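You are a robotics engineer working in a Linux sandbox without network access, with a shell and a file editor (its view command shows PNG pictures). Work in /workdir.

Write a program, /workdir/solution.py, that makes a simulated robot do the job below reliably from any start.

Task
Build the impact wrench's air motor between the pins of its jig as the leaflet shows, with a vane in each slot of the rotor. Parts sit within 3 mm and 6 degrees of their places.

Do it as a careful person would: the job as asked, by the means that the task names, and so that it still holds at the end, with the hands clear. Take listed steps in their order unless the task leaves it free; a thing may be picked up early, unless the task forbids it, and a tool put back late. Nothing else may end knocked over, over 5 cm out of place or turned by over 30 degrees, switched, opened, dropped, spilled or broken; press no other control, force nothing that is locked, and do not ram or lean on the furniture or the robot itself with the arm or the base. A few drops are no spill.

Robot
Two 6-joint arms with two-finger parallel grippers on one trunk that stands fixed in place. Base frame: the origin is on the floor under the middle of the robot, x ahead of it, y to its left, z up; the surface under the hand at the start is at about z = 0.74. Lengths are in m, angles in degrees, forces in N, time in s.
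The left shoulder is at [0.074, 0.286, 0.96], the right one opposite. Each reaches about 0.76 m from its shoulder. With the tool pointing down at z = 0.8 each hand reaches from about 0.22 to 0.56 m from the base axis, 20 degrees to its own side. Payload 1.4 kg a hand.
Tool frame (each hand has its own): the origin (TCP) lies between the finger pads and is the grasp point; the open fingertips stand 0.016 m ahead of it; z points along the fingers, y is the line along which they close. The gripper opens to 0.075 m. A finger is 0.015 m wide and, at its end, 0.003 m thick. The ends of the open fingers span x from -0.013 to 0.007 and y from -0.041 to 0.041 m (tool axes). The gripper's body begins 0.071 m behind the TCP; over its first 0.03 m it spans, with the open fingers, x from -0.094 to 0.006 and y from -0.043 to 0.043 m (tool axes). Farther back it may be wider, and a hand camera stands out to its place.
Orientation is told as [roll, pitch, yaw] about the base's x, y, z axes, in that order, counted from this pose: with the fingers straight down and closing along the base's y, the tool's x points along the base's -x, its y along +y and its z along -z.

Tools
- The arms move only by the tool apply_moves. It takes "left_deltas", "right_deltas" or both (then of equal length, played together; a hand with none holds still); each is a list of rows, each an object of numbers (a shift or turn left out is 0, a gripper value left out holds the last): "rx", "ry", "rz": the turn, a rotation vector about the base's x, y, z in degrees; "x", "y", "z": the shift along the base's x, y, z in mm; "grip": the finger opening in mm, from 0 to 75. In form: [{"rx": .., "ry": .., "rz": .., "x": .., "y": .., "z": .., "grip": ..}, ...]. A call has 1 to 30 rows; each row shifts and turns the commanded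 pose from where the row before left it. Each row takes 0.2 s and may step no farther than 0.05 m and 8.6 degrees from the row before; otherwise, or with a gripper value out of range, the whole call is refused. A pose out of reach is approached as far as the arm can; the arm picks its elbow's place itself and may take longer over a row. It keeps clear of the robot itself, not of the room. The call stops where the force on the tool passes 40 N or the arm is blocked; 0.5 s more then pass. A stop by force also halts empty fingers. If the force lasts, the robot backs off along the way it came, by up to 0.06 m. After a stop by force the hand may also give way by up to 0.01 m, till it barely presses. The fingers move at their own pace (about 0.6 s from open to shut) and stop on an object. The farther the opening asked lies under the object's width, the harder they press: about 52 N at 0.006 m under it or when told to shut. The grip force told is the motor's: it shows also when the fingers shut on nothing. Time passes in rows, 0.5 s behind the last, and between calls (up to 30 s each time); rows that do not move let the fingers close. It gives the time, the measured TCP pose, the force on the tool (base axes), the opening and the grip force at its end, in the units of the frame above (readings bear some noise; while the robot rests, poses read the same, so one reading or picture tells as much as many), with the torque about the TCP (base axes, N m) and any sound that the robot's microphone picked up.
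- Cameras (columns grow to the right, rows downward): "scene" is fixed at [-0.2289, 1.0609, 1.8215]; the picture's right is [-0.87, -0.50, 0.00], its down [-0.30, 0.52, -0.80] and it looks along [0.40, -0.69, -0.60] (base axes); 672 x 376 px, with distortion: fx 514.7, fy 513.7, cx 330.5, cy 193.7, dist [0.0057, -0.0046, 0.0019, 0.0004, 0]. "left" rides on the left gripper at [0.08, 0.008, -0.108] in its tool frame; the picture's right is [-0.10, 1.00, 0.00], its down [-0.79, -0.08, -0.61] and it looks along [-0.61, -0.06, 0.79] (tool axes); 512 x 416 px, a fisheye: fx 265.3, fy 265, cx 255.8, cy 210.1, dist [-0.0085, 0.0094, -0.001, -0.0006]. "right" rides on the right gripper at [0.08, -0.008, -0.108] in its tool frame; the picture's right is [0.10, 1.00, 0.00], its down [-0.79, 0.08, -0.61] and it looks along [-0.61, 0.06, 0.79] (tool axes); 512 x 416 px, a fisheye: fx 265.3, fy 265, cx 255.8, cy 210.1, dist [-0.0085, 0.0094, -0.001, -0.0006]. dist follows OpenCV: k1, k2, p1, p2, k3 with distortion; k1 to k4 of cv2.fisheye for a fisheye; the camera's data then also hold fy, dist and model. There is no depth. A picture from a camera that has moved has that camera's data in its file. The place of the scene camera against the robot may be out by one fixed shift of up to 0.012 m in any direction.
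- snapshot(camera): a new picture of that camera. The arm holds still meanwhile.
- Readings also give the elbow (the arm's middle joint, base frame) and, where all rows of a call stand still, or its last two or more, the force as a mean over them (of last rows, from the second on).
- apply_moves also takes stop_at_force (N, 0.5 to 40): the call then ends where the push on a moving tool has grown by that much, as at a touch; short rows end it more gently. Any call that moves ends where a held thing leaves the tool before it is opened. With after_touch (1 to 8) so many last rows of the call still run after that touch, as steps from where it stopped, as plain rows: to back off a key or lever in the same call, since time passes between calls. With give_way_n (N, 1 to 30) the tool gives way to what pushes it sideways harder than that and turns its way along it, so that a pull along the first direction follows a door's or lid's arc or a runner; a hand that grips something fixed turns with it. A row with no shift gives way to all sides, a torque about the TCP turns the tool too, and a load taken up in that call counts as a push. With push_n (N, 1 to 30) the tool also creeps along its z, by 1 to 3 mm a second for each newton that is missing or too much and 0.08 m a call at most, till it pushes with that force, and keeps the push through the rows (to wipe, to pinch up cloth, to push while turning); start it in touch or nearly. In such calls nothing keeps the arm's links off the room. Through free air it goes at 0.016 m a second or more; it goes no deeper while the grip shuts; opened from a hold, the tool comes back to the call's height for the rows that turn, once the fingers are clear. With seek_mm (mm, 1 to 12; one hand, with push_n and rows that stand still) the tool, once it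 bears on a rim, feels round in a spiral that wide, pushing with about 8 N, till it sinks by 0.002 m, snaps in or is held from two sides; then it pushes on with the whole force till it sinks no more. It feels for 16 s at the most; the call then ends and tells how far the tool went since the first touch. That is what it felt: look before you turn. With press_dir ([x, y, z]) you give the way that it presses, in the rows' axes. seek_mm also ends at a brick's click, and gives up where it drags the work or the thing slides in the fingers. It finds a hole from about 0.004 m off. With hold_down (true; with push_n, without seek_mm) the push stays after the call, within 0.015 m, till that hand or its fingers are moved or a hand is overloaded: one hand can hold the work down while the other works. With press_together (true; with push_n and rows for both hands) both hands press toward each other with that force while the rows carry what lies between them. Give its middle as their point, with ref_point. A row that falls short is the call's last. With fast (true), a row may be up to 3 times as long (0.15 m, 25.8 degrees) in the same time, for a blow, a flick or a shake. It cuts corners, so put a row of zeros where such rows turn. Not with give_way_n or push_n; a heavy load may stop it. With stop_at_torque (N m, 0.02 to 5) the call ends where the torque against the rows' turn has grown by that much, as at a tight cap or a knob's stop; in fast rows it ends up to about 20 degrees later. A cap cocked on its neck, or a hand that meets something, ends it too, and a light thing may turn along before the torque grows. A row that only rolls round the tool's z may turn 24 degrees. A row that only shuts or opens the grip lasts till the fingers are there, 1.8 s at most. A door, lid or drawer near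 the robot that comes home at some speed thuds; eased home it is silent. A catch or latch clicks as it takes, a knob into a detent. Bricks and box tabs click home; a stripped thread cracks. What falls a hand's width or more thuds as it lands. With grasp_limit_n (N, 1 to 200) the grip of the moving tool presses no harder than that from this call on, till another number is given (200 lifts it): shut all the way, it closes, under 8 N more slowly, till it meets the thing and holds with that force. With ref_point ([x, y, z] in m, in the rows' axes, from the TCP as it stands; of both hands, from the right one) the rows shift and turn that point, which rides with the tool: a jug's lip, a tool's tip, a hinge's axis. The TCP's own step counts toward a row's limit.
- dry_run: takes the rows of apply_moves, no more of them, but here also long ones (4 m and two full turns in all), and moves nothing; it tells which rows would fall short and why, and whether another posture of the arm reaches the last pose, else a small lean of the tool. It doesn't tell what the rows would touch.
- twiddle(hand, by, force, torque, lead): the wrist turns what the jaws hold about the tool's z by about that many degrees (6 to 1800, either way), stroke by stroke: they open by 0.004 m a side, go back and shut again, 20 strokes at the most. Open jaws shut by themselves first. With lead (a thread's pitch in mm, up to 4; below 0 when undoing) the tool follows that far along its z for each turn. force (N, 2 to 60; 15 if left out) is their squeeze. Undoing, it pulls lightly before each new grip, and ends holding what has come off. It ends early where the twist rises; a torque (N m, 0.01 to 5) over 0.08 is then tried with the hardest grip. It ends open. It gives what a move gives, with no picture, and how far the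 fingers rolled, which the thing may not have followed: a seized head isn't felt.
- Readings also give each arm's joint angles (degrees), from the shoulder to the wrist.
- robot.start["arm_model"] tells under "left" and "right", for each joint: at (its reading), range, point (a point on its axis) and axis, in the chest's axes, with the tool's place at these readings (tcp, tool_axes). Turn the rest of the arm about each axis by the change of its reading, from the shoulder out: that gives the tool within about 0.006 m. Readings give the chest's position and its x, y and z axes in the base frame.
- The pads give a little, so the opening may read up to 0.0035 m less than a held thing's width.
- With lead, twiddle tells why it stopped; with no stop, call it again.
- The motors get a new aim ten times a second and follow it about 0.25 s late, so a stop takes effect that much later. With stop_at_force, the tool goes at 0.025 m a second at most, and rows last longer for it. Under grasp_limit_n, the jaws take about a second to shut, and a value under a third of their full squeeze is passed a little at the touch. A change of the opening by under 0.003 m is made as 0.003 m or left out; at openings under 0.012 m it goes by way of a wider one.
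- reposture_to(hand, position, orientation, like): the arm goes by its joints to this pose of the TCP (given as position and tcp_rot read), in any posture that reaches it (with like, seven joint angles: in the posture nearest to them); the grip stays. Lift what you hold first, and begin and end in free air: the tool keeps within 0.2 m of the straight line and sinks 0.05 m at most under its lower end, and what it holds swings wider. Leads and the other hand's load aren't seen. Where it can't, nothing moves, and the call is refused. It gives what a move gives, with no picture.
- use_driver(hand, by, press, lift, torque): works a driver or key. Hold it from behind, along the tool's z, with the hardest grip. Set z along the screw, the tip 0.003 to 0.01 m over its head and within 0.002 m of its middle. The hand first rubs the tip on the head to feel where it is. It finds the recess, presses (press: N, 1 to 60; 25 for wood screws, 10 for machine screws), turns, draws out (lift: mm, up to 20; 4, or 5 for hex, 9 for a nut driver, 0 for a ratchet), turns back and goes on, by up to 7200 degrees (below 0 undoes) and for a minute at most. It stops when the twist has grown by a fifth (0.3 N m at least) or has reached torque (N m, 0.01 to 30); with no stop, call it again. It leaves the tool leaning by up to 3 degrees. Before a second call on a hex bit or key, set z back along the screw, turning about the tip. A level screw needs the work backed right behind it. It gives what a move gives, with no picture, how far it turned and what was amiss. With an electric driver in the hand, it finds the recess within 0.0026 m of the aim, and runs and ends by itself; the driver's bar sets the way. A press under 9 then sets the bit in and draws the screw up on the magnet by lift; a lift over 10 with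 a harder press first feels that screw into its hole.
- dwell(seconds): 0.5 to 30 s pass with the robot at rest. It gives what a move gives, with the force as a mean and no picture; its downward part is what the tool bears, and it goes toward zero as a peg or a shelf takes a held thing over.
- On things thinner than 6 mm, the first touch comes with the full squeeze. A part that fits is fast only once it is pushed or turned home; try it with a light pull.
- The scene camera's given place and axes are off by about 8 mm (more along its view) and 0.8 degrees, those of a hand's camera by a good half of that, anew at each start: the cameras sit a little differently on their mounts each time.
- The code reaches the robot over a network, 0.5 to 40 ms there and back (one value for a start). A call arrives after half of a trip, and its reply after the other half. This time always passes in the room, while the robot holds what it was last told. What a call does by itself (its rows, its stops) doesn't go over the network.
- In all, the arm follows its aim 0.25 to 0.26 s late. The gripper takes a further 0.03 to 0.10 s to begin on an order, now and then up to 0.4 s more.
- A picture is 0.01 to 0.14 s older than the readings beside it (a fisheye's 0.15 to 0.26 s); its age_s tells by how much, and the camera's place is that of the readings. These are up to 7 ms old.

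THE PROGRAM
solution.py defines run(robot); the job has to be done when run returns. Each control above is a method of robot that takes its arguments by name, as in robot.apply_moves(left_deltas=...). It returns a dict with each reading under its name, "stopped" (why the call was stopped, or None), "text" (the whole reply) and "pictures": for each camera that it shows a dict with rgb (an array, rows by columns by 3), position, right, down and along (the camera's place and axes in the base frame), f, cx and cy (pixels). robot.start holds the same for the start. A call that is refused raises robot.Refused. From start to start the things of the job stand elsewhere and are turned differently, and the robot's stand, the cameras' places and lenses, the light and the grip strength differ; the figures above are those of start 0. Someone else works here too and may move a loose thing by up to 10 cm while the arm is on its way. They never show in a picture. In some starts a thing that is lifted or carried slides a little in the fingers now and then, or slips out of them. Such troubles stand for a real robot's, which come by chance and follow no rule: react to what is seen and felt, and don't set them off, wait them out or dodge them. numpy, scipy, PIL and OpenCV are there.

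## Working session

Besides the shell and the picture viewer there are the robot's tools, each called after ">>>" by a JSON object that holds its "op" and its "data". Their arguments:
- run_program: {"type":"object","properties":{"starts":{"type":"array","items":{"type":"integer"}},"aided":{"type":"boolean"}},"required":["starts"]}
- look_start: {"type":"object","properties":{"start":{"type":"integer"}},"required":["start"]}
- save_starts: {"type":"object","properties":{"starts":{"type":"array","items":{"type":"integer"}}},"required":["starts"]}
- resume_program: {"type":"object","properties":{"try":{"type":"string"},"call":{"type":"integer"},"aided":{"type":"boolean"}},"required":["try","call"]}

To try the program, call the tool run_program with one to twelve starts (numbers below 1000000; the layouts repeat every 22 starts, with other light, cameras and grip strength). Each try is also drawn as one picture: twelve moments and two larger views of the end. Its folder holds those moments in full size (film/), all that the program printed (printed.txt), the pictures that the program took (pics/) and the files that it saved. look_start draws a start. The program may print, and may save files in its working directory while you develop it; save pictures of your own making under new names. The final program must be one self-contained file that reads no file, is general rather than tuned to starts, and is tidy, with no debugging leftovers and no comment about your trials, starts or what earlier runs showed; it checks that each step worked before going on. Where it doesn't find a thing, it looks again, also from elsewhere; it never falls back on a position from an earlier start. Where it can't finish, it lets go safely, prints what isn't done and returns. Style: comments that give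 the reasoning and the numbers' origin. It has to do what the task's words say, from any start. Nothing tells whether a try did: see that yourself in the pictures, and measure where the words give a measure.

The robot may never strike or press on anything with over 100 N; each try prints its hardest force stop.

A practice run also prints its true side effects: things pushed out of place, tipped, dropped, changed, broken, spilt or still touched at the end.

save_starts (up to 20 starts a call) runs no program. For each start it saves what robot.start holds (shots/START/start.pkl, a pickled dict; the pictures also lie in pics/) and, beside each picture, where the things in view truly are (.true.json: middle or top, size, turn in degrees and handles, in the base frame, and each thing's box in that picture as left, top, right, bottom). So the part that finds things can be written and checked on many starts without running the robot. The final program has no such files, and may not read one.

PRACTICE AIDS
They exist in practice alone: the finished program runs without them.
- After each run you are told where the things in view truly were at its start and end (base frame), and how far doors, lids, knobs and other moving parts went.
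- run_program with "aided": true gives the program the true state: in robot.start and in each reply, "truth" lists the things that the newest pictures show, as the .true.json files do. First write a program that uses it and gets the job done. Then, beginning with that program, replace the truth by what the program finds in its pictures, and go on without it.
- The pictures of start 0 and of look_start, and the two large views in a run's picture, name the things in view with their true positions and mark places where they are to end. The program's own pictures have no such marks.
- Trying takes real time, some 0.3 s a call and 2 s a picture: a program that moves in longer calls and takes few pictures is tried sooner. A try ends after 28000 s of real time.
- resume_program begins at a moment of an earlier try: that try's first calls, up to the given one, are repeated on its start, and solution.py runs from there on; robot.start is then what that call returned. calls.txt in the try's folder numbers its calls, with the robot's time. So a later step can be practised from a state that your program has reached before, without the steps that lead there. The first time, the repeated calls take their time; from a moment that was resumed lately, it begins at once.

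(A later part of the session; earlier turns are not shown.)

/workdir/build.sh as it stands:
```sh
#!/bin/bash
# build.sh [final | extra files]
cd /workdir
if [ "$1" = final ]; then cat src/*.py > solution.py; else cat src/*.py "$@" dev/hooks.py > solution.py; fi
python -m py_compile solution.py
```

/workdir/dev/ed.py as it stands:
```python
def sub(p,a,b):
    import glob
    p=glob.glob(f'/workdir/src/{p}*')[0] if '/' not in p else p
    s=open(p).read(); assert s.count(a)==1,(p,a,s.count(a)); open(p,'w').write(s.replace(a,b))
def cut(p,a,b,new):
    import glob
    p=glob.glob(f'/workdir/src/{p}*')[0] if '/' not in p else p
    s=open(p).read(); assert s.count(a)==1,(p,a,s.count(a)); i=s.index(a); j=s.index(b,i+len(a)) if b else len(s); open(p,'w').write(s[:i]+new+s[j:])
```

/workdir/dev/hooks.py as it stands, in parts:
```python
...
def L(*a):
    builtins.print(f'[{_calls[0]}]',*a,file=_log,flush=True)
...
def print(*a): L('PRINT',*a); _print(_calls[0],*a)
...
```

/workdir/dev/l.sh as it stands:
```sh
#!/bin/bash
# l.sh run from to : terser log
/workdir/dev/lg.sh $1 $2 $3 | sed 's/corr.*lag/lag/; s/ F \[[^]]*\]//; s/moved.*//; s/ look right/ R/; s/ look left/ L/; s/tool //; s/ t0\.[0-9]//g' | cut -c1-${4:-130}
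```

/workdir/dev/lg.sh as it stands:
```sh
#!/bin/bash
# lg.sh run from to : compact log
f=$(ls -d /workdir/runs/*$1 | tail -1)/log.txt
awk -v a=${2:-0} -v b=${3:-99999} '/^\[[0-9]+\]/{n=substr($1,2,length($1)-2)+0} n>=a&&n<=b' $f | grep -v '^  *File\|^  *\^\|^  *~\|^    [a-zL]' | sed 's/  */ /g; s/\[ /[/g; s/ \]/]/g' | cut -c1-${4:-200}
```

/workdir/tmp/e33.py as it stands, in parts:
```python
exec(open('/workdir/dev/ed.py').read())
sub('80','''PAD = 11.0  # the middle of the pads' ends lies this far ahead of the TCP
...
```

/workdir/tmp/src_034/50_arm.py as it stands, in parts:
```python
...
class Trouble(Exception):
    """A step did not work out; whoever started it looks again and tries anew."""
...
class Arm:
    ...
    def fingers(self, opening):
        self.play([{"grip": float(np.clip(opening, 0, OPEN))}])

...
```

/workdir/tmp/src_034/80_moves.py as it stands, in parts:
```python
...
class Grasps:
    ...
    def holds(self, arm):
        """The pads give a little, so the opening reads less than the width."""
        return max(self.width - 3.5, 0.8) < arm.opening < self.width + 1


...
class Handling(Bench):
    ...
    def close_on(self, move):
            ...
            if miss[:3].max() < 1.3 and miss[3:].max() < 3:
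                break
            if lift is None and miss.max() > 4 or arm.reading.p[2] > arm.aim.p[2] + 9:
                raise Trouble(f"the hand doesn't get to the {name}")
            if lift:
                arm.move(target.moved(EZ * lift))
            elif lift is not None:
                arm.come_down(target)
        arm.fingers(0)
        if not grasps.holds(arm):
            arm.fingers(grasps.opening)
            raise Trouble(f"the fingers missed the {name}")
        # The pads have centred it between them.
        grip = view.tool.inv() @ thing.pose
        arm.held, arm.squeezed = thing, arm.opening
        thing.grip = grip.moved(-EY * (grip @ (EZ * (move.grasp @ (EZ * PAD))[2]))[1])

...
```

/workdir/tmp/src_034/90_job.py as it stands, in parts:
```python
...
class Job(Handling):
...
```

>>> {"op": "run_program", "data": {"starts": [277,299,259,260,261,262,263,264]}}

```text
start 277: the program ran to its end; ended at 773 s after 563 calls; force stops 0; side effects: none; picture: runs/034_start277/film.png
truly, at the start (base frame, m): black end plate middle [0.51, 0.163, 0.746], turned 101.0 degrees; motor cylinder middle [0.52, 0.072, 0.76], turned -102.0 degrees; slotted rotor middle [0.62, -0.204, 0.783], turned -83.0 degrees; bronze end plate middle [0.651, 0.165, 0.746], turned -69.0 degrees; fibre vane middle [0.506, -0.182, 0.764], turned -83.0 degrees; fibre vane middle [0.551, -0.176, 0.764], turned -83.0 degrees; fibre vane middle [0.51, -0.216, 0.764], turned -83.0 degrees; fibre vane middle [0.555, -0.211, 0.764], turned -83.0 degrees; fibre vane middle [0.514, -0.251, 0.764], turned -83.0 degrees; fibre vane middle [0.559, -0.246, 0.764], turned -83.0 degrees; care kit tray middle [0.281, -0.482, 0.752], turned -90.0 degrees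; steel planet gear middle [0.466, 0.408, 0.746], turned -90.0 degrees; steel planet gear middle [0.466, 0.46, 0.746], turned -90.0 degrees; steel planet gear middle [0.466, 0.356, 0.746], turned -90.0 degrees; steel planet gear middle [0.466, 0.304, 0.746], turned -90.0 degrees; bronze planet gear middle [0.521, 0.403, 0.745], turned -90.0 degrees
truly, at the end (base frame, m): black end plate middle [0.601, -0.045, 0.762], turned 90.0 degrees; motor cylinder middle [0.601, -0.045, 0.788], turned -89.0 degrees; slotted rotor middle [0.601, -0.045, 0.793], turned -150.0 degrees; bronze end plate middle [0.601, -0.045, 0.814], turned -89.0 degrees; care kit tray middle [0.281, -0.482, 0.752], turned -90.0 degrees; chisel grease pot middle [0.446, -0.387, 0.76], turned -90.0 degrees; red pot lid middle [0.448, -0.478, 0.745], turned 90.0 degrees; steel planet gear middle [0.466, 0.408, 0.746], turned -90.0 degrees; steel planet gear middle [0.466, 0.356, 0.746], turned -90.0 degrees; steel planet gear middle [0.466, 0.46, 0.746], turned -90.0 degrees; small oil bottle middle [0.446, -0.557, 0.783], turned -90.0 degrees; steel planet gear middle [0.466, 0.304, 0.746], turned -90.0 degrees; spare motor brush middle [0.521, -0.427, 0.754], turned -90.0 degrees; bronze planet gear middle [0.521, 0.403, 0.745], turned -90.0 degrees; small ball bearing middle [0.521, 0.355, 0.744], turned -90.0 degrees; spare motor brush middle [0.521, -0.487, 0.754], turned -90.0 degrees
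563 the air motor is built

start 299: the program ran to its end; ended at 895 s after 641 calls; force stops 0; side effects: none; picture: runs/034_start299/film.png
truly, at the start (base frame, m): black end plate middle [0.51, 0.163, 0.746], turned 101.0 degrees; motor cylinder middle [0.52, 0.072, 0.76], turned -102.0 degrees; slotted rotor middle [0.62, -0.204, 0.783], turned -83.0 degrees; bronze end plate middle [0.651, 0.165, 0.746], turned -69.0 degrees; fibre vane middle [0.506, -0.182, 0.764], turned -83.0 degrees; fibre vane middle [0.551, -0.176, 0.764], turned -83.0 degrees; fibre vane middle [0.51, -0.216, 0.764], turned -83.0 degrees; fibre vane middle [0.555, -0.211, 0.764], turned -83.0 degrees; fibre vane middle [0.514, -0.251, 0.764], turned -83.0 degrees; fibre vane middle [0.559, -0.246, 0.764], turned -83.0 degrees; chisel grease pot middle [0.446, -0.387, 0.76], turned -90.0 degrees; steel planet gear middle [0.466, 0.408, 0.746], turned -90.0 degrees; care kit tray middle [0.281, -0.482, 0.752], turned -90.0 degrees; steel planet gear middle [0.466, 0.46, 0.746], turned -90.0 degrees; steel planet gear middle [0.466, 0.356, 0.746], turned -90.0 degrees; steel planet gear middle [0.466, 0.304, 0.746], turned -90.0 degrees
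truly, at the end (base frame, m): black end plate middle [0.601, -0.045, 0.762], turned 90.0 degrees; motor cylinder middle [0.601, -0.045, 0.788], turned -90.0 degrees; slotted rotor middle [0.601, -0.045, 0.793], turned -30.0 degrees; bronze end plate middle [0.601, -0.045, 0.814], turned -89.0 degrees; care kit tray middle [0.281, -0.482, 0.752], turned -90.0 degrees; chisel grease pot middle [0.446, -0.387, 0.76], turned -90.0 degrees; red pot lid middle [0.448, -0.478, 0.745], turned 90.0 degrees; steel planet gear middle [0.466, 0.408, 0.746], turned -90.0 degrees; steel planet gear middle [0.466, 0.356, 0.746], turned -90.0 degrees; steel planet gear middle [0.466, 0.46, 0.746], turned -90.0 degrees; small oil bottle middle [0.446, -0.557, 0.783], turned -90.0 degrees; steel planet gear middle [0.466, 0.304, 0.746], turned -90.0 degrees; spare motor brush middle [0.521, -0.427, 0.754], turned -90.0 degrees; bronze planet gear middle [0.521, 0.403, 0.745], turned -90.0 degrees; small ball bearing middle [0.521, 0.355, 0.744], turned -90.0 degrees; spare motor brush middle [0.521, -0.487, 0.754], turned -90.0 degrees
261 the fingers missed the rotor; looking again
641 the air motor is built

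start 259: the program ran to its end; ended at 773 s after 573 calls; force stops 0; side effects: none; picture: runs/034_start259/film.png
truly, at the start (base frame, m): black end plate middle [0.447, 0.164, 0.746], turned -135.0 degrees; motor cylinder middle [0.458, 0.265, 0.76], turned 7.0 degrees; slotted rotor middle [0.583, -0.098, 0.762], turned -102.0 degrees; bronze end plate middle [0.393, 0.047, 0.746], turned -54.0 degrees; fibre vane middle [0.391, -0.06, 0.764], turned -94.0 degrees; fibre vane middle [0.436, -0.063, 0.764], turned -94.0 degrees; fibre vane middle [0.389, -0.094, 0.764], turned -94.0 degrees; fibre vane middle [0.434, -0.098, 0.764], turned -94.0 degrees; fibre vane middle [0.386, -0.129, 0.764], turned -94.0 degrees; fibre vane middle [0.431, -0.133, 0.764], turned -94.0 degrees; chisel grease pot middle [0.346, -0.287, 0.76], turned -90.0 degrees; vane rack middle [0.452, -0.099, 0.749], turned -94.0 degrees; spare motor brush middle [0.421, -0.327, 0.754], turned -90.0 degrees; care kit tray middle [0.181, -0.382, 0.752], turned -90.0 degrees; red pot lid middle [0.348, -0.377, 0.745], turned 90.0 degrees; spare motor brush middle [0.421, -0.387, 0.754], turned -90.0 degrees
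truly, at the end (base frame, m): black end plate middle [0.501, 0.055, 0.762], turned -90.0 degrees; motor cylinder middle [0.501, 0.055, 0.788], turned -90.0 degrees; slotted rotor middle [0.501, 0.055, 0.793], turned -30.0 degrees; bronze end plate middle [0.501, 0.055, 0.814], turned -91.0 degrees; small oil bottle middle [0.346, -0.457, 0.783], turned -90.0 degrees; red pot lid middle [0.348, -0.377, 0.745], turned 90.0 degrees; care kit tray middle [0.181, -0.382, 0.752], turned -90.0 degrees; chisel grease pot middle [0.346, -0.287, 0.76], turned -90.0 degrees; spare motor brush middle [0.421, -0.387, 0.754], turned -90.0 degrees; spare motor brush middle [0.421, -0.327, 0.754], turned -90.0 degrees; vane rack middle [0.452, -0.099, 0.749], turned -94.0 degrees
573 the air motor is built

start 260: the program ran to its end; ended at 847 s after 600 calls; force stops 0; side effects: none; picture: runs/034_start260/film.png
truly, at the start (base frame, m): black end plate middle [0.384, 0.111, 0.746], turned 101.0 degrees; motor cylinder middle [0.493, 0.127, 0.76], turned -112.0 degrees; slotted rotor middle [0.548, -0.148, 0.758], turned -123.0 degrees; bronze end plate middle [0.391, 0.025, 0.746], turned -100.0 degrees; fibre vane middle [0.371, -0.062, 0.764], turned -110.0 degrees; fibre vane middle [0.414, -0.078, 0.764], turned -110.0 degrees; fibre vane middle [0.359, -0.095, 0.764], turned -110.0 degrees; fibre vane middle [0.402, -0.111, 0.764], turned -110.0 degrees; fibre vane middle [0.347, -0.128, 0.764], turned -110.0 degrees; fibre vane middle [0.39, -0.144, 0.764], turned -110.0 degrees; chisel grease pot middle [0.346, -0.337, 0.76], turned -90.0 degrees; vane rack middle [0.419, -0.117, 0.749], turned -110.0 degrees; spare motor brush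 middle [0.421, -0.377, 0.754], turned -90.0 degrees; red pot lid middle [0.348, -0.428, 0.745], turned 90.0 degrees; spare motor brush middle [0.421, -0.437, 0.754], turned -90.0 degrees; care kit tray middle [0.181, -0.432, 0.752], turned -90.0 degrees
truly, at the end (base frame, m): black end plate middle [0.501, 0.005, 0.762], turned 90.0 degrees; motor cylinder middle [0.501, 0.005, 0.788], turned -90.0 degrees; slotted rotor middle [0.501, 0.005, 0.793], turned -90.0 degrees; bronze end plate middle [0.501, 0.005, 0.814], turned -90.0 degrees; chisel grease pot middle [0.346, -0.337, 0.76], turned -90.0 degrees; care kit tray middle [0.181, -0.432, 0.752], turned -90.0 degrees; small oil bottle middle [0.346, -0.507, 0.783], turned -90.0 degrees; red pot lid middle [0.348, -0.428, 0.745], turned 90.0 degrees; spare motor brush middle [0.421, -0.377, 0.754], turned -90.0 degrees; spare motor brush middle [0.421, -0.437, 0.754], turned -90.0 degrees; black planet carrier middle [0.546, 0.412, 0.773], turned -90.0 degrees; motor pinion middle [0.546, 0.348, 0.772], turned -90.0 degrees; shaft rack middle [0.546, 0.42, 0.753], turned -90.0 degrees; vane rack middle [0.422, -0.118, 0.749], turned -110.0 degrees
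600 the air motor is built

start 261: the program ran to its end; ended at 736 s after 525 calls; force stops 0; side effects: none; picture: runs/034_start261/film.png
truly, at the start (base frame, m): black end plate middle [0.366, 0.193, 0.746], turned 17.0 degrees; motor cylinder middle [0.416, -0.024, 0.76], turned -48.0 degrees; slotted rotor middle [0.525, -0.161, 0.783], turned -99.0 degrees; bronze end plate middle [0.54, 0.211, 0.746], turned -121.0 degrees; fibre vane middle [0.422, -0.108, 0.764], turned -99.0 degrees; fibre vane middle [0.466, -0.116, 0.764], turned -99.0 degrees; fibre vane middle [0.416, -0.143, 0.764], turned -99.0 degrees; fibre vane middle [0.46, -0.15, 0.764], turned -99.0 degrees; fibre vane middle [0.41, -0.177, 0.764], turned -99.0 degrees; fibre vane middle [0.454, -0.185, 0.764], turned -99.0 degrees; small oil bottle middle [0.346, -0.507, 0.783], turned -90.0 degrees; care kit tray middle [0.181, -0.432, 0.752], turned -90.0 degrees; red pot lid middle [0.348, -0.428, 0.745], turned 90.0 degrees; chisel grease pot middle [0.346, -0.337, 0.76], turned -90.0 degrees; spare motor brush middle [0.421, -0.437, 0.754], turned -90.0 degrees; spare motor brush middle [0.421, -0.377, 0.754], turned -90.0 degrees
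truly, at the end (base frame, m): black end plate middle [0.501, 0.005, 0.762], turned -90.0 degrees; motor cylinder middle [0.501, 0.005, 0.788], turned -90.0 degrees; slotted rotor middle [0.501, 0.005, 0.793], turned 150.0 degrees; bronze end plate middle [0.501, 0.005, 0.814], turned -91.0 degrees; chisel grease pot middle [0.346, -0.337, 0.76], turned -90.0 degrees; care kit tray middle [0.181, -0.432, 0.752], turned -90.0 degrees; red pot lid middle [0.348, -0.428, 0.745], turned 90.0 degrees; small oil bottle middle [0.346, -0.507, 0.783], turned -90.0 degrees; steel planet gear middle [0.366, 0.406, 0.746], turned -90.0 degrees; steel planet gear middle [0.366, 0.354, 0.746], turned -90.0 degrees; steel planet gear middle [0.366, 0.458, 0.746], turned -90.0 degrees; spare motor brush middle [0.421, -0.377, 0.754], turned -90.0 degrees; steel planet gear middle [0.366, 0.51, 0.746], turned -90.0 degrees; spare motor brush middle [0.421, -0.437, 0.754], turned -90.0 degrees; small ball bearing middle [0.421, 0.405, 0.744], turned -90.0 degrees; bronze planet gear middle [0.421, 0.453, 0.745], turned -90.0 degrees
525 the air motor is built

start 262: the program ran to its end; ended at 813 s after 606 calls; force stops 0; side effects: none; picture: runs/034_start262/film.png
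truly, at the start (base frame, m): black end plate middle [0.48, 0.155, 0.746], turned -97.0 degrees; motor cylinder middle [0.415, 0.032, 0.76], turned -165.0 degrees; slotted rotor middle [0.59, -0.088, 0.783], turned -81.0 degrees; bronze end plate middle [0.536, 0.315, 0.746], turned 126.0 degrees; fibre vane middle [0.475, -0.071, 0.764], turned -81.0 degrees; fibre vane middle [0.519, -0.064, 0.764], turned -81.0 degrees; fibre vane middle [0.48, -0.106, 0.764], turned -81.0 degrees; fibre vane middle [0.525, -0.098, 0.764], turned -81.0 degrees; fibre vane middle [0.486, -0.14, 0.764], turned -81.0 degrees; fibre vane middle [0.53, -0.133, 0.764], turned -81.0 degrees; chisel grease pot middle [0.396, -0.287, 0.76], turned -90.0 degrees; care kit tray middle [0.231, -0.382, 0.752], turned -90.0 degrees; spare motor brush middle [0.471, -0.327, 0.754], turned -90.0 degrees; red pot lid middle [0.398, -0.377, 0.745], turned 90.0 degrees; vane rack middle [0.542, -0.096, 0.749], turned -81.0 degrees; spare motor brush middle [0.471, -0.387, 0.754], turned -90.0 degrees
truly, at the end (base frame, m): black end plate middle [0.551, 0.056, 0.762], turned -90.0 degrees; motor cylinder middle [0.551, 0.055, 0.788], turned -90.0 degrees; slotted rotor middle [0.551, 0.056, 0.793], turned 150.0 degrees; bronze end plate middle [0.551, 0.055, 0.814], turned 89.0 degrees; care kit tray middle [0.231, -0.382, 0.752], turned -90.0 degrees; small oil bottle middle [0.396, -0.457, 0.783], turned -90.0 degrees; red pot lid middle [0.398, -0.377, 0.745], turned 90.0 degrees; steel planet gear middle [0.416, 0.404, 0.746], turned -90.0 degrees; chisel grease pot middle [0.396, -0.287, 0.76], turned -90.0 degrees; steel planet gear middle [0.416, 0.456, 0.746], turned -90.0 degrees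; steel planet gear middle [0.416, 0.508, 0.746], turned -90.0 degrees; spare motor brush middle [0.471, -0.387, 0.754], turned -90.0 degrees; spare motor brush middle [0.471, -0.327, 0.754], turned -90.0 degrees; small ball bearing middle [0.471, 0.455, 0.744], turned -90.0 degrees; steel planet gear middle [0.416, 0.56, 0.746], turned -90.0 degrees; bronze planet gear middle [0.471, 0.503, 0.745], turned -90.0 degrees
606 the air motor is built

start 263: the program ran to its end; ended at 690 s after 549 calls; force stops 0; side effects: none; picture: runs/034_start263/film.png
truly, at the start (base frame, m): black end plate middle [0.427, 0.081, 0.746], turned -134.0 degrees; motor cylinder middle [0.569, 0.199, 0.76], turned -135.0 degrees; slotted rotor middle [0.558, -0.085, 0.783], turned -88.0 degrees; bronze end plate middle [0.462, 0.295, 0.746], turned -117.0 degrees; fibre vane middle [0.446, -0.054, 0.764], turned -88.0 degrees; fibre vane middle [0.491, -0.052, 0.764], turned -88.0 degrees; fibre vane middle [0.448, -0.089, 0.764], turned -88.0 degrees; fibre vane middle [0.492, -0.087, 0.764], turned -88.0 degrees; fibre vane middle [0.449, -0.124, 0.764], turned -88.0 degrees; fibre vane middle [0.494, -0.122, 0.764], turned -88.0 degrees; chisel grease pot middle [0.396, -0.287, 0.76], turned -90.0 degrees; vane rack middle [0.51, -0.087, 0.749], turned -88.0 degrees; care kit tray middle [0.231, -0.382, 0.752], turned -90.0 degrees; spare motor brush middle [0.471, -0.327, 0.754], turned -90.0 degrees; red pot lid middle [0.398, -0.377, 0.745], turned 90.0 degrees; spare motor brush middle [0.471, -0.387, 0.754], turned -90.0 degrees
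truly, at the end (base frame, m): black end plate middle [0.551, 0.055, 0.762], turned -90.0 degrees; motor cylinder middle [0.551, 0.055, 0.788], turned -90.0 degrees; slotted rotor middle [0.551, 0.055, 0.793], turned 149.0 degrees; bronze end plate middle [0.551, 0.055, 0.814], turned -90.0 degrees; care kit tray middle [0.231, -0.382, 0.752], turned -90.0 degrees; small oil bottle middle [0.396, -0.457, 0.783], turned -90.0 degrees; red pot lid middle [0.398, -0.377, 0.745], turned 90.0 degrees; steel planet gear middle [0.416, 0.404, 0.746], turned -90.0 degrees; chisel grease pot middle [0.396, -0.287, 0.76], turned -90.0 degrees; steel planet gear middle [0.416, 0.456, 0.746], turned -90.0 degrees; steel planet gear middle [0.416, 0.508, 0.746], turned -90.0 degrees; spare motor brush middle [0.471, -0.387, 0.754], turned -90.0 degrees; spare motor brush middle [0.471, -0.327, 0.754], turned -90.0 degrees; small ball bearing middle [0.471, 0.455, 0.744], turned -90.0 degrees; bronze planet gear middle [0.471, 0.503, 0.745], turned -90.0 degrees; bronze planet gear middle [0.471, 0.555, 0.745], turned -90.0 degrees
549 the air motor is built

start 264: the program ran to its end; ended at 735 s after 533 calls; force stops 0; side effects: none; picture: runs/034_start264/film.png
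truly, at the start (base frame, m): black end plate middle [0.399, 0.132, 0.746], turned -38.0 degrees; motor cylinder middle [0.384, -0.029, 0.76], turned -17.0 degrees; slotted rotor middle [0.511, -0.147, 0.783], turned -91.0 degrees; bronze end plate middle [0.528, 0.141, 0.746], turned -145.0 degrees; fibre vane middle [0.401, -0.111, 0.764], turned -91.0 degrees; fibre vane middle [0.446, -0.111, 0.764], turned -91.0 degrees; fibre vane middle [0.4, -0.146, 0.764], turned -91.0 degrees; fibre vane middle [0.445, -0.146, 0.764], turned -91.0 degrees; fibre vane middle [0.4, -0.181, 0.764], turned -91.0 degrees; fibre vane middle [0.445, -0.181, 0.764], turned -91.0 degrees; vane rack middle [0.463, -0.146, 0.749], turned -91.0 degrees; chisel grease pot middle [0.346, -0.337, 0.76], turned -90.0 degrees; spare motor brush middle [0.421, -0.377, 0.754], turned -90.0 degrees; care kit tray middle [0.181, -0.432, 0.752], turned -90.0 degrees; red pot lid middle [0.348, -0.427, 0.745], turned 90.0 degrees; spare motor brush middle [0.421, -0.437, 0.754], turned -90.0 degrees
truly, at the end (base frame, m): black end plate middle [0.501, 0.005, 0.762], turned -90.0 degrees; motor cylinder middle [0.501, 0.005, 0.788], turned -90.0 degrees; slotted rotor middle [0.501, 0.005, 0.793], turned -151.0 degrees; bronze end plate middle [0.501, 0.005, 0.814], turned -90.0 degrees; chisel grease pot middle [0.346, -0.337, 0.76], turned -90.0 degrees; care kit tray middle [0.181, -0.432, 0.752], turned -90.0 degrees; red pot lid middle [0.348, -0.427, 0.745], turned 90.0 degrees; small oil bottle middle [0.346, -0.507, 0.783], turned -90.0 degrees; steel planet gear middle [0.366, 0.406, 0.746], turned -90.0 degrees; steel planet gear middle [0.366, 0.354, 0.746], turned -90.0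 degrees; steel planet gear middle [0.366, 0.458, 0.746], turned -90.0 degrees; spare motor brush middle [0.421, -0.377, 0.754], turned -90.0 degrees; steel planet gear middle [0.366, 0.51, 0.746], turned -90.0 degrees; spare motor brush middle [0.421, -0.437, 0.754], turned -90.0 degrees; small ball bearing middle [0.421, 0.405, 0.744], turned -90.0 degrees; bronze planet gear middle [0.421, 0.453, 0.745], turned -90.0 degrees
533 the air motor is built
```

```bash
cd /workdir; python dev/stat.py 034 2>&1 | tail -20; dev/l.sh 034_start299 235 262 150
```

```text
259 L17 lag 4 cpu 75 high@[] lowsee 
    573:the air motor is built
260 L18 lag 4 cpu 82 high@[170] lowsee 118:0.48 136:0.44 139:0.49 145:0.48
    152:rotor slid1 [2 0 -3 -7 0 -6] | 600:the air motor is built
261 L19 lag 4 cpu 63 high@[] lowsee 
    525:the air motor is built
262 L20 lag 5 cpu 61 high@[] lowsee 
    115:rotor slid [2 0 -3 -1 0 -1] | 242:vane gripscore 0.33/60 | 260:(in) the hand doesn't bring the vane to its plac | 606:the air motor is built
263 L21 lag 5 cpu 55 high@[] lowsee 
    87:cylinder slid [0 0 -2 0 -2 -1] | 549:the air motor is built
264 L0 lag 4 cpu 66 high@[] lowsee 
    533:the air motor is built
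277 L13 lag 6 cpu 51 high@[54] lowsee 533:0.38 536:0.49
    563:the air motor is built
299 L13 lag 7 cpu 63 high@[64, 67, 71, 83, 92] lowsee 219:0.48 222:0.44 612:0.42 637:0.48
    46:black slid1 [2 0 4 -2 2 -1] | 58:black slid [3 0 2 -1 2 -1] | 261:the fingers missed the rotor | 641:the air motor is built
[236] R A [10.1 4.9 102.8] lag [-1.1 0.2 -0.1] open 1.9 held [11.9 6.9 60.3] y31.0
[236] see_seated rotor True 0.71/160 [-0.1 -0.7 28.] y-28.5 
[236] miss [-0.9 0.3 -0.7 0.4 0.2 -0.5]
[236] << lower -0.7
[236] >> seat [6.2 10.7 25.] y60.0
[236] >> lower [6.2 10.7 25.] y60.0
[239] R A [8.1 3.6 94.4] lag [-0.8 0.4 -0.4] open 1.9 held [10.3 5.7 52.] y31.3
[239] see_seated rotor True 0.72/134 [-0.4 -1. 28.] y-29.7 
[239] miss [0.2 0.5 -1. 0.2 -0.2 1.]
[239] << lower -1.0
[239] >> let_go
[243] R A [9.3 3.8 120.8] lag [0.3 1.1 -1.9] open 12.9 
[243] see_seated rotor True 0.68/154 [0.1 -0.8 28.] y-28.9 
[243] slot 31 None
[248] L A [-2.1 -1.2 118.1] lag [-1. 0. -0.9] open 63.1 
[248] see_seated rotor True 0.69/155 [-0.4 -0.2 27.9] y-29.5 
[248] slot 31 True
[248] STEP ['vane'] 6 
[248] plan vane right merit 51 pick yaw -83 lean 40 set yaw 30 lean 40 goal [10.3 6. 52.9] y30.0 0.1s
[248] plan rotor right merit 79 pick yaw 1 lean 40 set yaw 60 lean 40 goal [-0.4 -0.2 27.9] y30.0 0.1s
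[248] >> close_on
[253] R A [-7.9 0.2 117.2] lag [-0.9 0.9 -1.2] open 33.8 
[253] see_seated rotor True 0.74/151 [-0.3 -0.6 28.] y-28.2 
[256] R A [-8.7 0.9 100.3] lag [-0.8 0.4 -0.1] open 33.8 
[256] see_seated rotor True 0.75/114 [-0.4 -0.6 28.] y-28.7 
[259] R A [-8.3 -1.3 88.6] lag [-1.3 -0. 0.5] open 33.8 
[259] see_seated rotor True 0.69/93 [-0.2 -0.4 28.] y-29.2 
[261] << TROUBLE close_on the fingers missed the rotor
[261] PRINT the fingers missed the rotor; looking again
[261] STEP ['vane'] 6 doubt
```

```bash
cd /workdir && dev/l.sh 034_start299 26 112 130 | grep -v -E ">> (lower|align)"; echo; dev/l.sh 034_start262 236 275 130
```

```text
[26] find leaflet True [96.3 -0. 0.] y0.6 cpu 4
[26] find rack True [-28.5 -163.8 0.2] y-83.2 cpu 6
[26] find bronze end plate True [47.9 211.8 2.6] y-68.7 t1.3 cpu 7
[26] find black end plate True [-90.1 207.3 -4.2] y-80.5 cpu 8
[26] find cylinder True [-79.8 120. -1.8] y-99.8 cpu 9
[26] find rotor True [20.3 -159.5 17.6] y-24.6 t1.3 cpu 10
[26] STEP ['black end plate'] 10 
[26] plan black end plate left merit 28 pick yaw -21 lean 45 set yaw -30 lean 45 goal [0. 0. 16.] y-90.0 0.2s
[26] >> close_on
[31] L A [-98.2 210.2 48.9] lag [-1.2 -0.8 2.1] open 75.0 
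[31] see black end plate True 0.67/186 [-87. 207. -3.] y-80.0 t1.3 
[34] L - [-94.6 210.3 23.5] lag [-1.1 -0.6 0.9] open 75.0 
[34] see black end plate True 0.73/184 [-88.9 208.5 -1.5] y-81.1 t1.2 
[37] L - [-95.1 211.5 16.] lag [0.2 -0.5 0.7] open 75.0 
[37] see black end plate True 0.71/184 [-89.2 208.4 -1.3] y-82.0 t1.4 
[40] L - [-96.7 211.6 15.9] lag [0.3 -0.4 0.2] open 75.0 
[40] see black end plate True 0.73/184 [-89.5 208.8 -1.4] y-82.2 t1.3 
[46] grip 0.60/168 [2. 0.2 4. -1.7 1.5 -1.1]
[46] L A [-10. 2.3 108.8] lag [-0.5 -0.4 -1.7] open 53.0 held [-2.3 -1.7 87.1] y-87.9 t1.6
[46] >> enter [0. 0. 84.5] y-90.0
[49] grip 0.55/167 [0.3 -0.1 -0.6 -0.1 -0. -0.1]
[49] L A [-8. 6.5 110.8] lag [-0.4 0.8 -0.8] open 53.0 held [-0.6 1.9 89.5] y-89.6
[49] miss [-1.9 -0.6 2. 0. -0.4 0.4]
[52] grip 0.60/167 [-0.1 -0. 0.2 0.7 0. 0.5]
[52] L A [-6.1 3.4 109.3] lag [0.6 -0.3 -0.3] open 53.0 held [1.5 -1.3 88.] y-91.1
[52] miss [1.3 1.5 0.5 0.2 0.2 -1.1]
[55] grip 0.56/168 [-0.1 -0.1 0.2 0.3 0. 0.3]
[55] L A [-7.4 3.9 108.4] lag [0.4 -0.2 -1.2] open 53.0 held [0.4 -0.9 87.] y-90.4
[55] miss [0.9 0.4 -0.5 0. 0.1 -0.4]
[58] grip 0.59/172 [2.7 -0. 2. -1.2 2. -1.1]
[58] L A [-8.3 4.1 108.9] lag [-0.3 -0.5 -0.6] open 53.0 held [-0.9 -0.3 84.2] y-88.5 t2.1
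[58] miss [0.3 -0.9 -3.3 -1.6 1.3 1.5]
[61] grip 0.59/173 [0. -0.1 -0. 0.5 -0.1 0.4]
[61] L A [-8.5 4.7 112.7] lag [-0.5 -0.6 -0.3] open 53.0 held [-0.5 -0.6 88.3] y-90.6
[61] miss [0.6 -0.5 0.8 0.1 -0.3 -0.6]
[64] L A [-7.4 3.2 108.4] lag [0.1 -1.9 4.7] open 53.0 held [0.7 -2. 84.] y-90.6
[64] miss [2. 0.7 6.5 0.2 -0.2 -0.6]
[64] << lower 6.5
[67] L A [-7.1 3.1 108.4] lag [0.2 -2.4 5.1] open 53.0 held [1.2 -2.4 84.1] y-91.0
[67] miss [2.4 1.2 6.6 0.7 -0.6 -1.]
[67] << lower 6.6
[71] L A [-7.2 2.8 108.8] lag [1.2 -1.1 5.6] open 53.0 held [1. -2.5 84.5] y-90.3
[71] miss [2.5 1. 7. 0.5 -0.3 -0.3]
[71] << lower 7.0
[74] grip 0.55/173 [-0.1 -0.1 0.3 0.5 0. 0.4]
[74] L A [-9.3 6.7 110.8] lag [-0.4 0.6 -1.2] open 53.0 held [-1.2 1.5 86.2] y-90.6
[74] miss [-0.6 0. -1.3 -0.4 0.1 -0.6]
[77] grip 0.59/172 [0.2 -0.1 -0.3 -0.2 -0. -0.2]
[77] L A [-10. 5.2 112.6] lag [-0.7 -0.7 -0.6] open 53.0 held [-1.8 -0. 88.2] y-89.6
[77] miss [0.8 -0.6 0.7 0.5 -0.3 0.4]
[80] grip 0.56/172 [0.1 0.1 -0.2 -0.1 0.1 -0.3]
[80] L A [-9.5 6.1 113.1] lag [-1.2 -0.1 0.3] open 53.0 held [-1.7 1.2 88.7] y-89.8
[80] miss [-0.4 -0.5 1.2 -0.1 0. 0.2]
[83] L A [-7.6 3.9 108.5] lag [0.4 -1.6 5.2] open 53.0 held [0.5 -1.3 84.2] y-90.4
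[83] miss [2.1 1.7 6.7 0.6 -0.3 -0.4]
[83] << lower 6.7
[86] L A [-7.3 4.6 103.] lag [0.4 -1.5 1.1] open 53.0 held [0.7 -0.5 78.7] y-92.7 t1.1
[86] miss [1.3 2. 1.2 0.9 0.6 -2.7]
[86] << lower 1.2
[86] >> seat [0. 0. 16.] y-90.0
[89] L A [-6.6 3.5 43.] lag [-0.1 -0.7 2.1] open 53.0 held [1.4 -1.4 18.6] y-92.2 t1.2
[89] miss [1.4 1.4 2.6 0.8 0.8 -2.2]
[89] << lower 2.6
[92] L A [-6.3 3.4 42.3] lag [-0.5 -1.2 4.] open 53.0 held [1.7 -1.6 17.9] y-91.8 t1.1
[92] miss [1.6 1.7 4.9 0.8 0.7 -1.8]
[92] << lower 4.9
[92] >> let_go
[96] L A [-3. 1.7 74.7] lag [4. -2.7 2.6] open 63.1 
[96] see_seated black end plate True 0.58/151 [0. -0.1 16.3] y-101.5 
[96] STEP ['cylinder'] 9 
[96] plan cylinder right merit 55 pick yaw 44 lean 41 set yaw 54 lean 40 goal [0. 0. 28.] y-90.0 0.2s
[96] >> close_on
[101] R A [-84.3 110.1 67.5] lag [0. -1.2 0.4] open 75.0 
[101] see cylinder True 0.71/273 [-81.8 118.3 -0.4] y-102.6 
[104] R A [-88.6 113. 46.] lag [-0.9 -1.5 1.3] open 75.0 
[104] see cylinder True 0.65/266 [-82.5 118.1 -0.2] y-102.8 
[107] R A [-84. 117.3 33.7] lag [-1. -0.6 0.8] open 75.0 
[107] see cylinder True 0.67/264 [-77. 119.2 -0.7] y-103.2 
[110] R A [-80.2 114.2 35.4] lag [0.1 -1.1 1.9] open 75.0 
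[110] see cylinder True 0.66/264 [-76. 119.3 -1.3] y-103.1 

[237] R A [-26.5 -186.9 47.4] lag [0.5 0.7 0.3] open 24.1 
[237] see rack True 0.58/276 [-15.6 -146.9 0.4] y-82.2 
[242] grip 0.33/60 [0. 0. 0. -0. -0. -0.]
[242] R A [6.9 6.3 136.1] lag [-1.2 0.2 -0.5] open 2.0 held [9.6 8.2 93.1] y-146.7
[242] >> enter [-7.5 13. 40.] y-60.0
[242] >> align [-7.5 13. 43.] y-60.0
[245] grip 0.39/25 [0. 0. 0. -0. -0. -0.]
[245] R A [9.6 7.6 113.] lag [-0.6 -0.1 -1.2] open 2.0 held [12.3 8.7 69.9] y-147.8
[245] see_seated rotor True 0.52/163 [-0.6 -0.3 27.9] y-85.8 
[245] miss [-0.7 -0.2 -1. 0.6 -0.3 -2.]
[248] grip 0.34/25 [0. 0. 0. -0. -0. -0.]
[248] R A [9.5 7.1 113.1] lag [-0.6 0.6 -1.9] open 2.0 held [11.8 8.8 70.] y-145.5
[248] see_seated rotor True 0.53/156 [0. -0.2 28.] y-88.0 
[248] miss [0.3 -1.5 -1. -0.1 -0.4 2.5]
[251] grip 0.50/31 [0. -0.1 0. -0.1 0. 0.]
[251] R A [11.2 6.6 117.1] lag [0. 0.7 0.8] open 2.0 held [14. 8.2 74.] y-148.1
[251] see_seated rotor True 0.58/173 [-0.6 -0. 28.1] y-89.8 
[251] miss [-1.7 0.2 3. -0. 0. 1.8]
[254] grip 0.52/27 [0. -0.1 0. -0.1 0. 0.]
[254] R A [9.3 5.2 114.6] lag [-0.8 -0.5 -0.3] open 2.0 held [12.3 6.5 71.5] y-149.9
[254] see_seated rotor True 0.57/154 [-0.2 -0.4 28.] y-88.0 
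[254] miss [0.9 0.7 0.5 0.2 0.2 -1.9]
[257] grip 0.48/27 [0. -0.1 0. -0.1 0. 0.]
[257] R A [10.2 6. 115.4] lag [-0.1 0.1 0.5] open 2.0 held [13.2 7.3 72.3] y-147.9
[257] see_seated rotor True 0.56/152 [-0.7 -0.2 27.8] y-86.4 
[257] miss [-0.7 1.5 1.4 -0. 0.1 -1.5]
[260] grip 0.47/25 [0. -0.1 0. -0.1 0. 0.]
[260] R A [8.2 6.4 114.4] lag [-1. 0.3 -0.3] open 2.0 held [11.2 7.6 71.3] y-146.3
[260] see_seated rotor True 0.56/172 [-0.5 -0.1 28.] y-90.0 
[260] miss [1. -0.8 0.3 0.2 0. 3.6]
[260] << TROUBLE align the hand doesn't bring the vane to its place
[260] << TROUBLE enter the hand doesn't bring the vane to its place
[263] grip 0.48/58 [-0.6 0.1 -0.8 -0. 0. -0.]
[263] R A [8.1 4.7 134.4] lag [-1.2 -0. -1.3] open 2.0 held [11.2 6. 92.3] y-149.6
[263] >> enter [-7.5 13. 40.] y-60.0
[263] >> align [-7.5 13. 43.] y-60.0
[266] grip 0.51/27 [-0. 0. -0. -0. 0. -0.]
[266] R A [8.9 9.2 115.5] lag [-0.6 0.2 0.3] open 2.0 held [11.9 10.1 73.4] y-149.9
[266] see_seated rotor True 0.53/170 [-0.6 0.1 27.9] y-89.8 
[266] miss [-0.8 -2.3 2.4 0.3 -0.2 -0.1]
[269] grip 0.47/21 [-0. 0. -0. -0. 0. -0.]
[269] R A [9.4 6.6 111.8] lag [-0.3 0.4 -0.7] open 2.0 held [12.4 7.7 69.7] y-149.5
[269] see_seated rotor True 0.52/154 [-0.7 0. 27.9] y-89.8 
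[269] miss [-0.2 -0.1 -1.3 0. 0.1 0.3]
[269] >> lower [-7.5 13. 33.] y-60.0
[272] R A [9.8 6.6 104.7] lag [-0.3 0.7 0.4] open 2.0 held [12.8 8. 62.6] y-149.9
[272] see_seated rotor True 0.57/168 [-0.7 0. 28.] y-89.7 
[272] miss [-0.7 -0.1 1.5 -0.2 0.3 -0.2]
[272] << lower 1.5
[272] >> seat [-6.2 10.7 25.] y-60.0
[272] >> lower [-6.2 10.7 25.] y-60.0
[275] R A [7.5 4.8 93.1] lag [-0.4 0.6 -2.3] open 2.0 held [10.3 6.1 50.9] y-149.9
[275] see_seated rotor True 0.61/141 [-0.4 -0.1 27.9] y-90.1 
[275] miss [-0. -0. -1.9 -0.3 -0. 0.2]
[275] << lower -1.9
[275] >> let_go
```

```bash
cd /workdir && cat >> dev/hooks.py <<'E'
_fg=Arm.fingers
def fg(self,o):
    _fg(self,o)
    if o==0: L('  shut at %.1f'%self.opening)
Arm.fingers=fg
E
cat dev/stop.py; cat > dev/stop2.py <<'E'
_m=Job.missing; _k=[0]
_s0=Job.step
def step(self):
    _k[0]+=1; _s0(self)
Job.step=step
Job.missing=lambda self: [] if _k[0]>=1 and not getattr(self,'_in',0) else _m(self)
E
echo /workdir/runs/034_start299/ck248.pkl > tmp/resume.txt; sed -n 255,264p runs/034_start299/calls.txt; python dev/show.py 034_start299 2 600 256,259 - 
```

```text
def fit_vane(self):
    print('rotor is in'); self.empty=[]; self.bronze.holder=self.jig
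Job.fit_vane=fit_vane
255 343.1 s dwell
256 343.1 s snapshot
257 345.3 s apply_moves
258 346.3 s dwell
259 346.3 s snapshot
260 347.6 s apply_moves
261 348.6 s apply_moves
262 349.6 s dwell
263 349.6 s snapshot
264 351.8 s apply_moves
```

View /workdir/tmp/a.png

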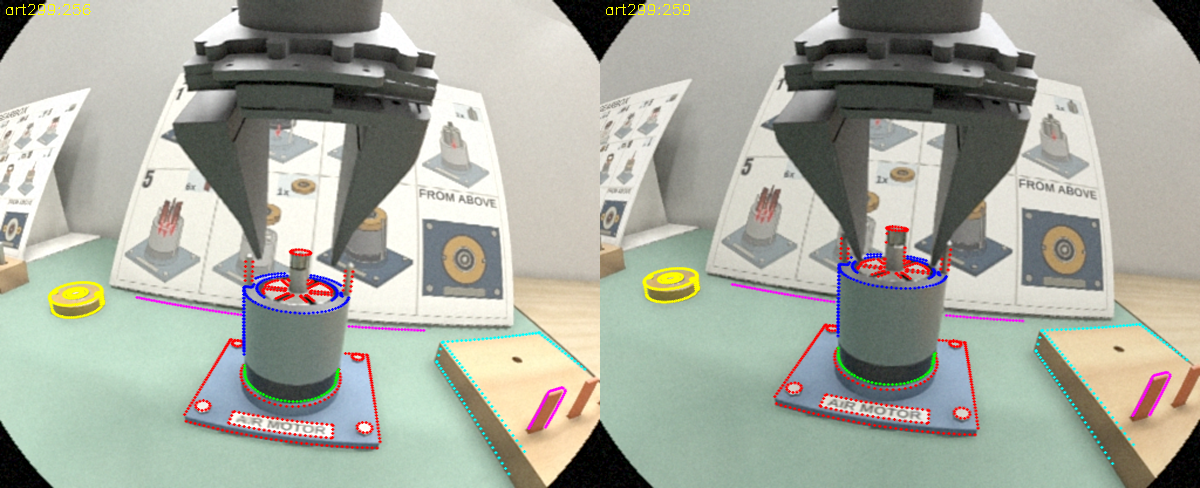

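```bash
cd /workdir && cat > solution.py <<'E'
def run(robot):
    print('start',robot.start.get('right_grip_width'),robot.start['text'][:600])
    for g in (None,None,20,0,20,0):
        r=robot.dwell(seconds=0.5) if g is None else robot.apply_moves(right_deltas=[{'grip':g}])
        print(g,r['time_s'],r['right_grip_width'],r['right_gripper_force'],r['right_contact_force'])
E
```

```text
(no output)
```

>>> {"op": "resume_program", "data": {"try": "034_start299", "call": 260}}

```text
start 299: the program ran to its end; ended at 353 s after 6 calls; force stops 0; side effects: vm rotor is still touched; picture: runs/035_start299/film.png
truly, at the start (base frame, m): black end plate middle [0.51, 0.163, 0.746], turned 101.0 degrees; motor cylinder middle [0.52, 0.072, 0.76], turned -102.0 degrees; slotted rotor middle [0.62, -0.204, 0.783], turned -83.0 degrees; bronze end plate middle [0.651, 0.165, 0.746], turned -69.0 degrees; fibre vane middle [0.506, -0.182, 0.764], turned -83.0 degrees; fibre vane middle [0.551, -0.176, 0.764], turned -83.0 degrees; fibre vane middle [0.51, -0.216, 0.764], turned -83.0 degrees; fibre vane middle [0.555, -0.211, 0.764], turned -83.0 degrees; fibre vane middle [0.514, -0.251, 0.764], turned -83.0 degrees; fibre vane middle [0.559, -0.246, 0.764], turned -83.0 degrees; chisel grease pot middle [0.446, -0.387, 0.76], turned -90.0 degrees; steel planet gear middle [0.466, 0.408, 0.746], turned -90.0 degrees; care kit tray middle [0.281, -0.482, 0.752], turned -90.0 degrees; steel planet gear middle [0.466, 0.46, 0.746], turned -90.0 degrees; steel planet gear middle [0.466, 0.356, 0.746], turned -90.0 degrees; steel planet gear middle [0.466, 0.304, 0.746], turned -90.0 degrees
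truly, at the end (base frame, m): black end plate middle [0.601, -0.045, 0.762], turned 91.0 degrees; motor cylinder middle [0.601, -0.045, 0.788], turned -90.0 degrees; slotted rotor middle [0.601, -0.046, 0.793], turned -89.0 degrees; bronze end plate middle [0.651, 0.165, 0.746], turned -69.0 degrees; fibre vane middle [0.503, -0.182, 0.764], turned -83.0 degrees; fibre vane middle [0.548, -0.177, 0.764], turned -83.0 degrees; fibre vane middle [0.507, -0.217, 0.764], turned -83.0 degrees; fibre vane middle [0.552, -0.212, 0.764], turned -83.0 degrees; fibre vane middle [0.611, -0.039, 0.788], turned 31.0 degrees; fibre vane middle [0.556, -0.247, 0.764], turned -83.0 degrees; vane rack middle [0.57, -0.21, 0.749], turned -83.0 degrees; air motor leaflet middle [0.798, -0.045, 0.873], turned -90.0 degrees; steel planet gear middle [0.466, 0.408, 0.746], turned -90.0 degrees; steel planet gear middle [0.466, 0.356, 0.746], turned -90.0 degrees; steel planet gear middle [0.466, 0.46, 0.746], turned -90.0 degrees; steel planet gear middle [0.466, 0.304, 0.746], turned -90.0 degrees
start 0.0117 time_s: 347.6
left_position: [0.2582, 0.4, 0.9898]
left_tcp_rot: [0.2, 0.1, 19.9]
left_contact_force: [-1.2, -0.6, 0.2]
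left_mean force: [-0.79, -0.01, -0.16]
left_wrist_torque: [0.02, 0.01, 0.0]
left_grip_width: 0.0631
left_gripper_force: 0.0
left_joint angles: [-25.5, -1.3, 0.0, 103.7, 77.7, 90.2, -5.6]
left_elbow: [0.072, 0.3061, 1.2242]
right_position: [0.5981, -0.0483, 0.8225]
right_tcp_rot: [-0.2, -38.9, 1.0]
right_contact_force: [2.4, 2.8, 0.1]
right_mean force: [3.02, 1.97, -0.11]
right_wrist_torque: [-0.01, 0.03, 0.01]
right_grip_width: 0.0117
right_gripper_force: 54.3
right_joint ang
None 348.7 0.0117 53.9 [2.9, 2.4, -0.1]
None 349.7 0.0117 53.2 [2.0, 3.2, 0.2]
20 350.6 0.0197 0.1 [-4.4, -1.7, 0.3]
0 351.5 0.0092 54.1 [-0.4, -0.3, 0.9]
20 352.5 0.0201 0.1 [-0.1, 1.2, -0.3]
0 353.4 0.0092 53.9 [-0.1, 0.3, -0.8]
```

```bash
cd /workdir && cat > tmp/e34.py <<'E'
exec(open('/workdir/dev/ed.py').read())
sub('80','''        arm.fingers(0)
        if not grasps.holds(arm):
            arm.fingers(grasps.opening)
            raise Trouble(f"the fingers missed the {name}")
''','''        for opening in (grasps.release, grasps.release, grasps.opening):  # fingers that stop short get a new try
            arm.fingers(0)
            if grasps.holds(arm):
                break
            arm.fingers(opening)
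        else:
            raise Trouble(f"the fingers missed the {name}")
''')
E
python tmp/e34.py && ./build.sh && rm dev/stop2.py
```

```text
(no output)
```

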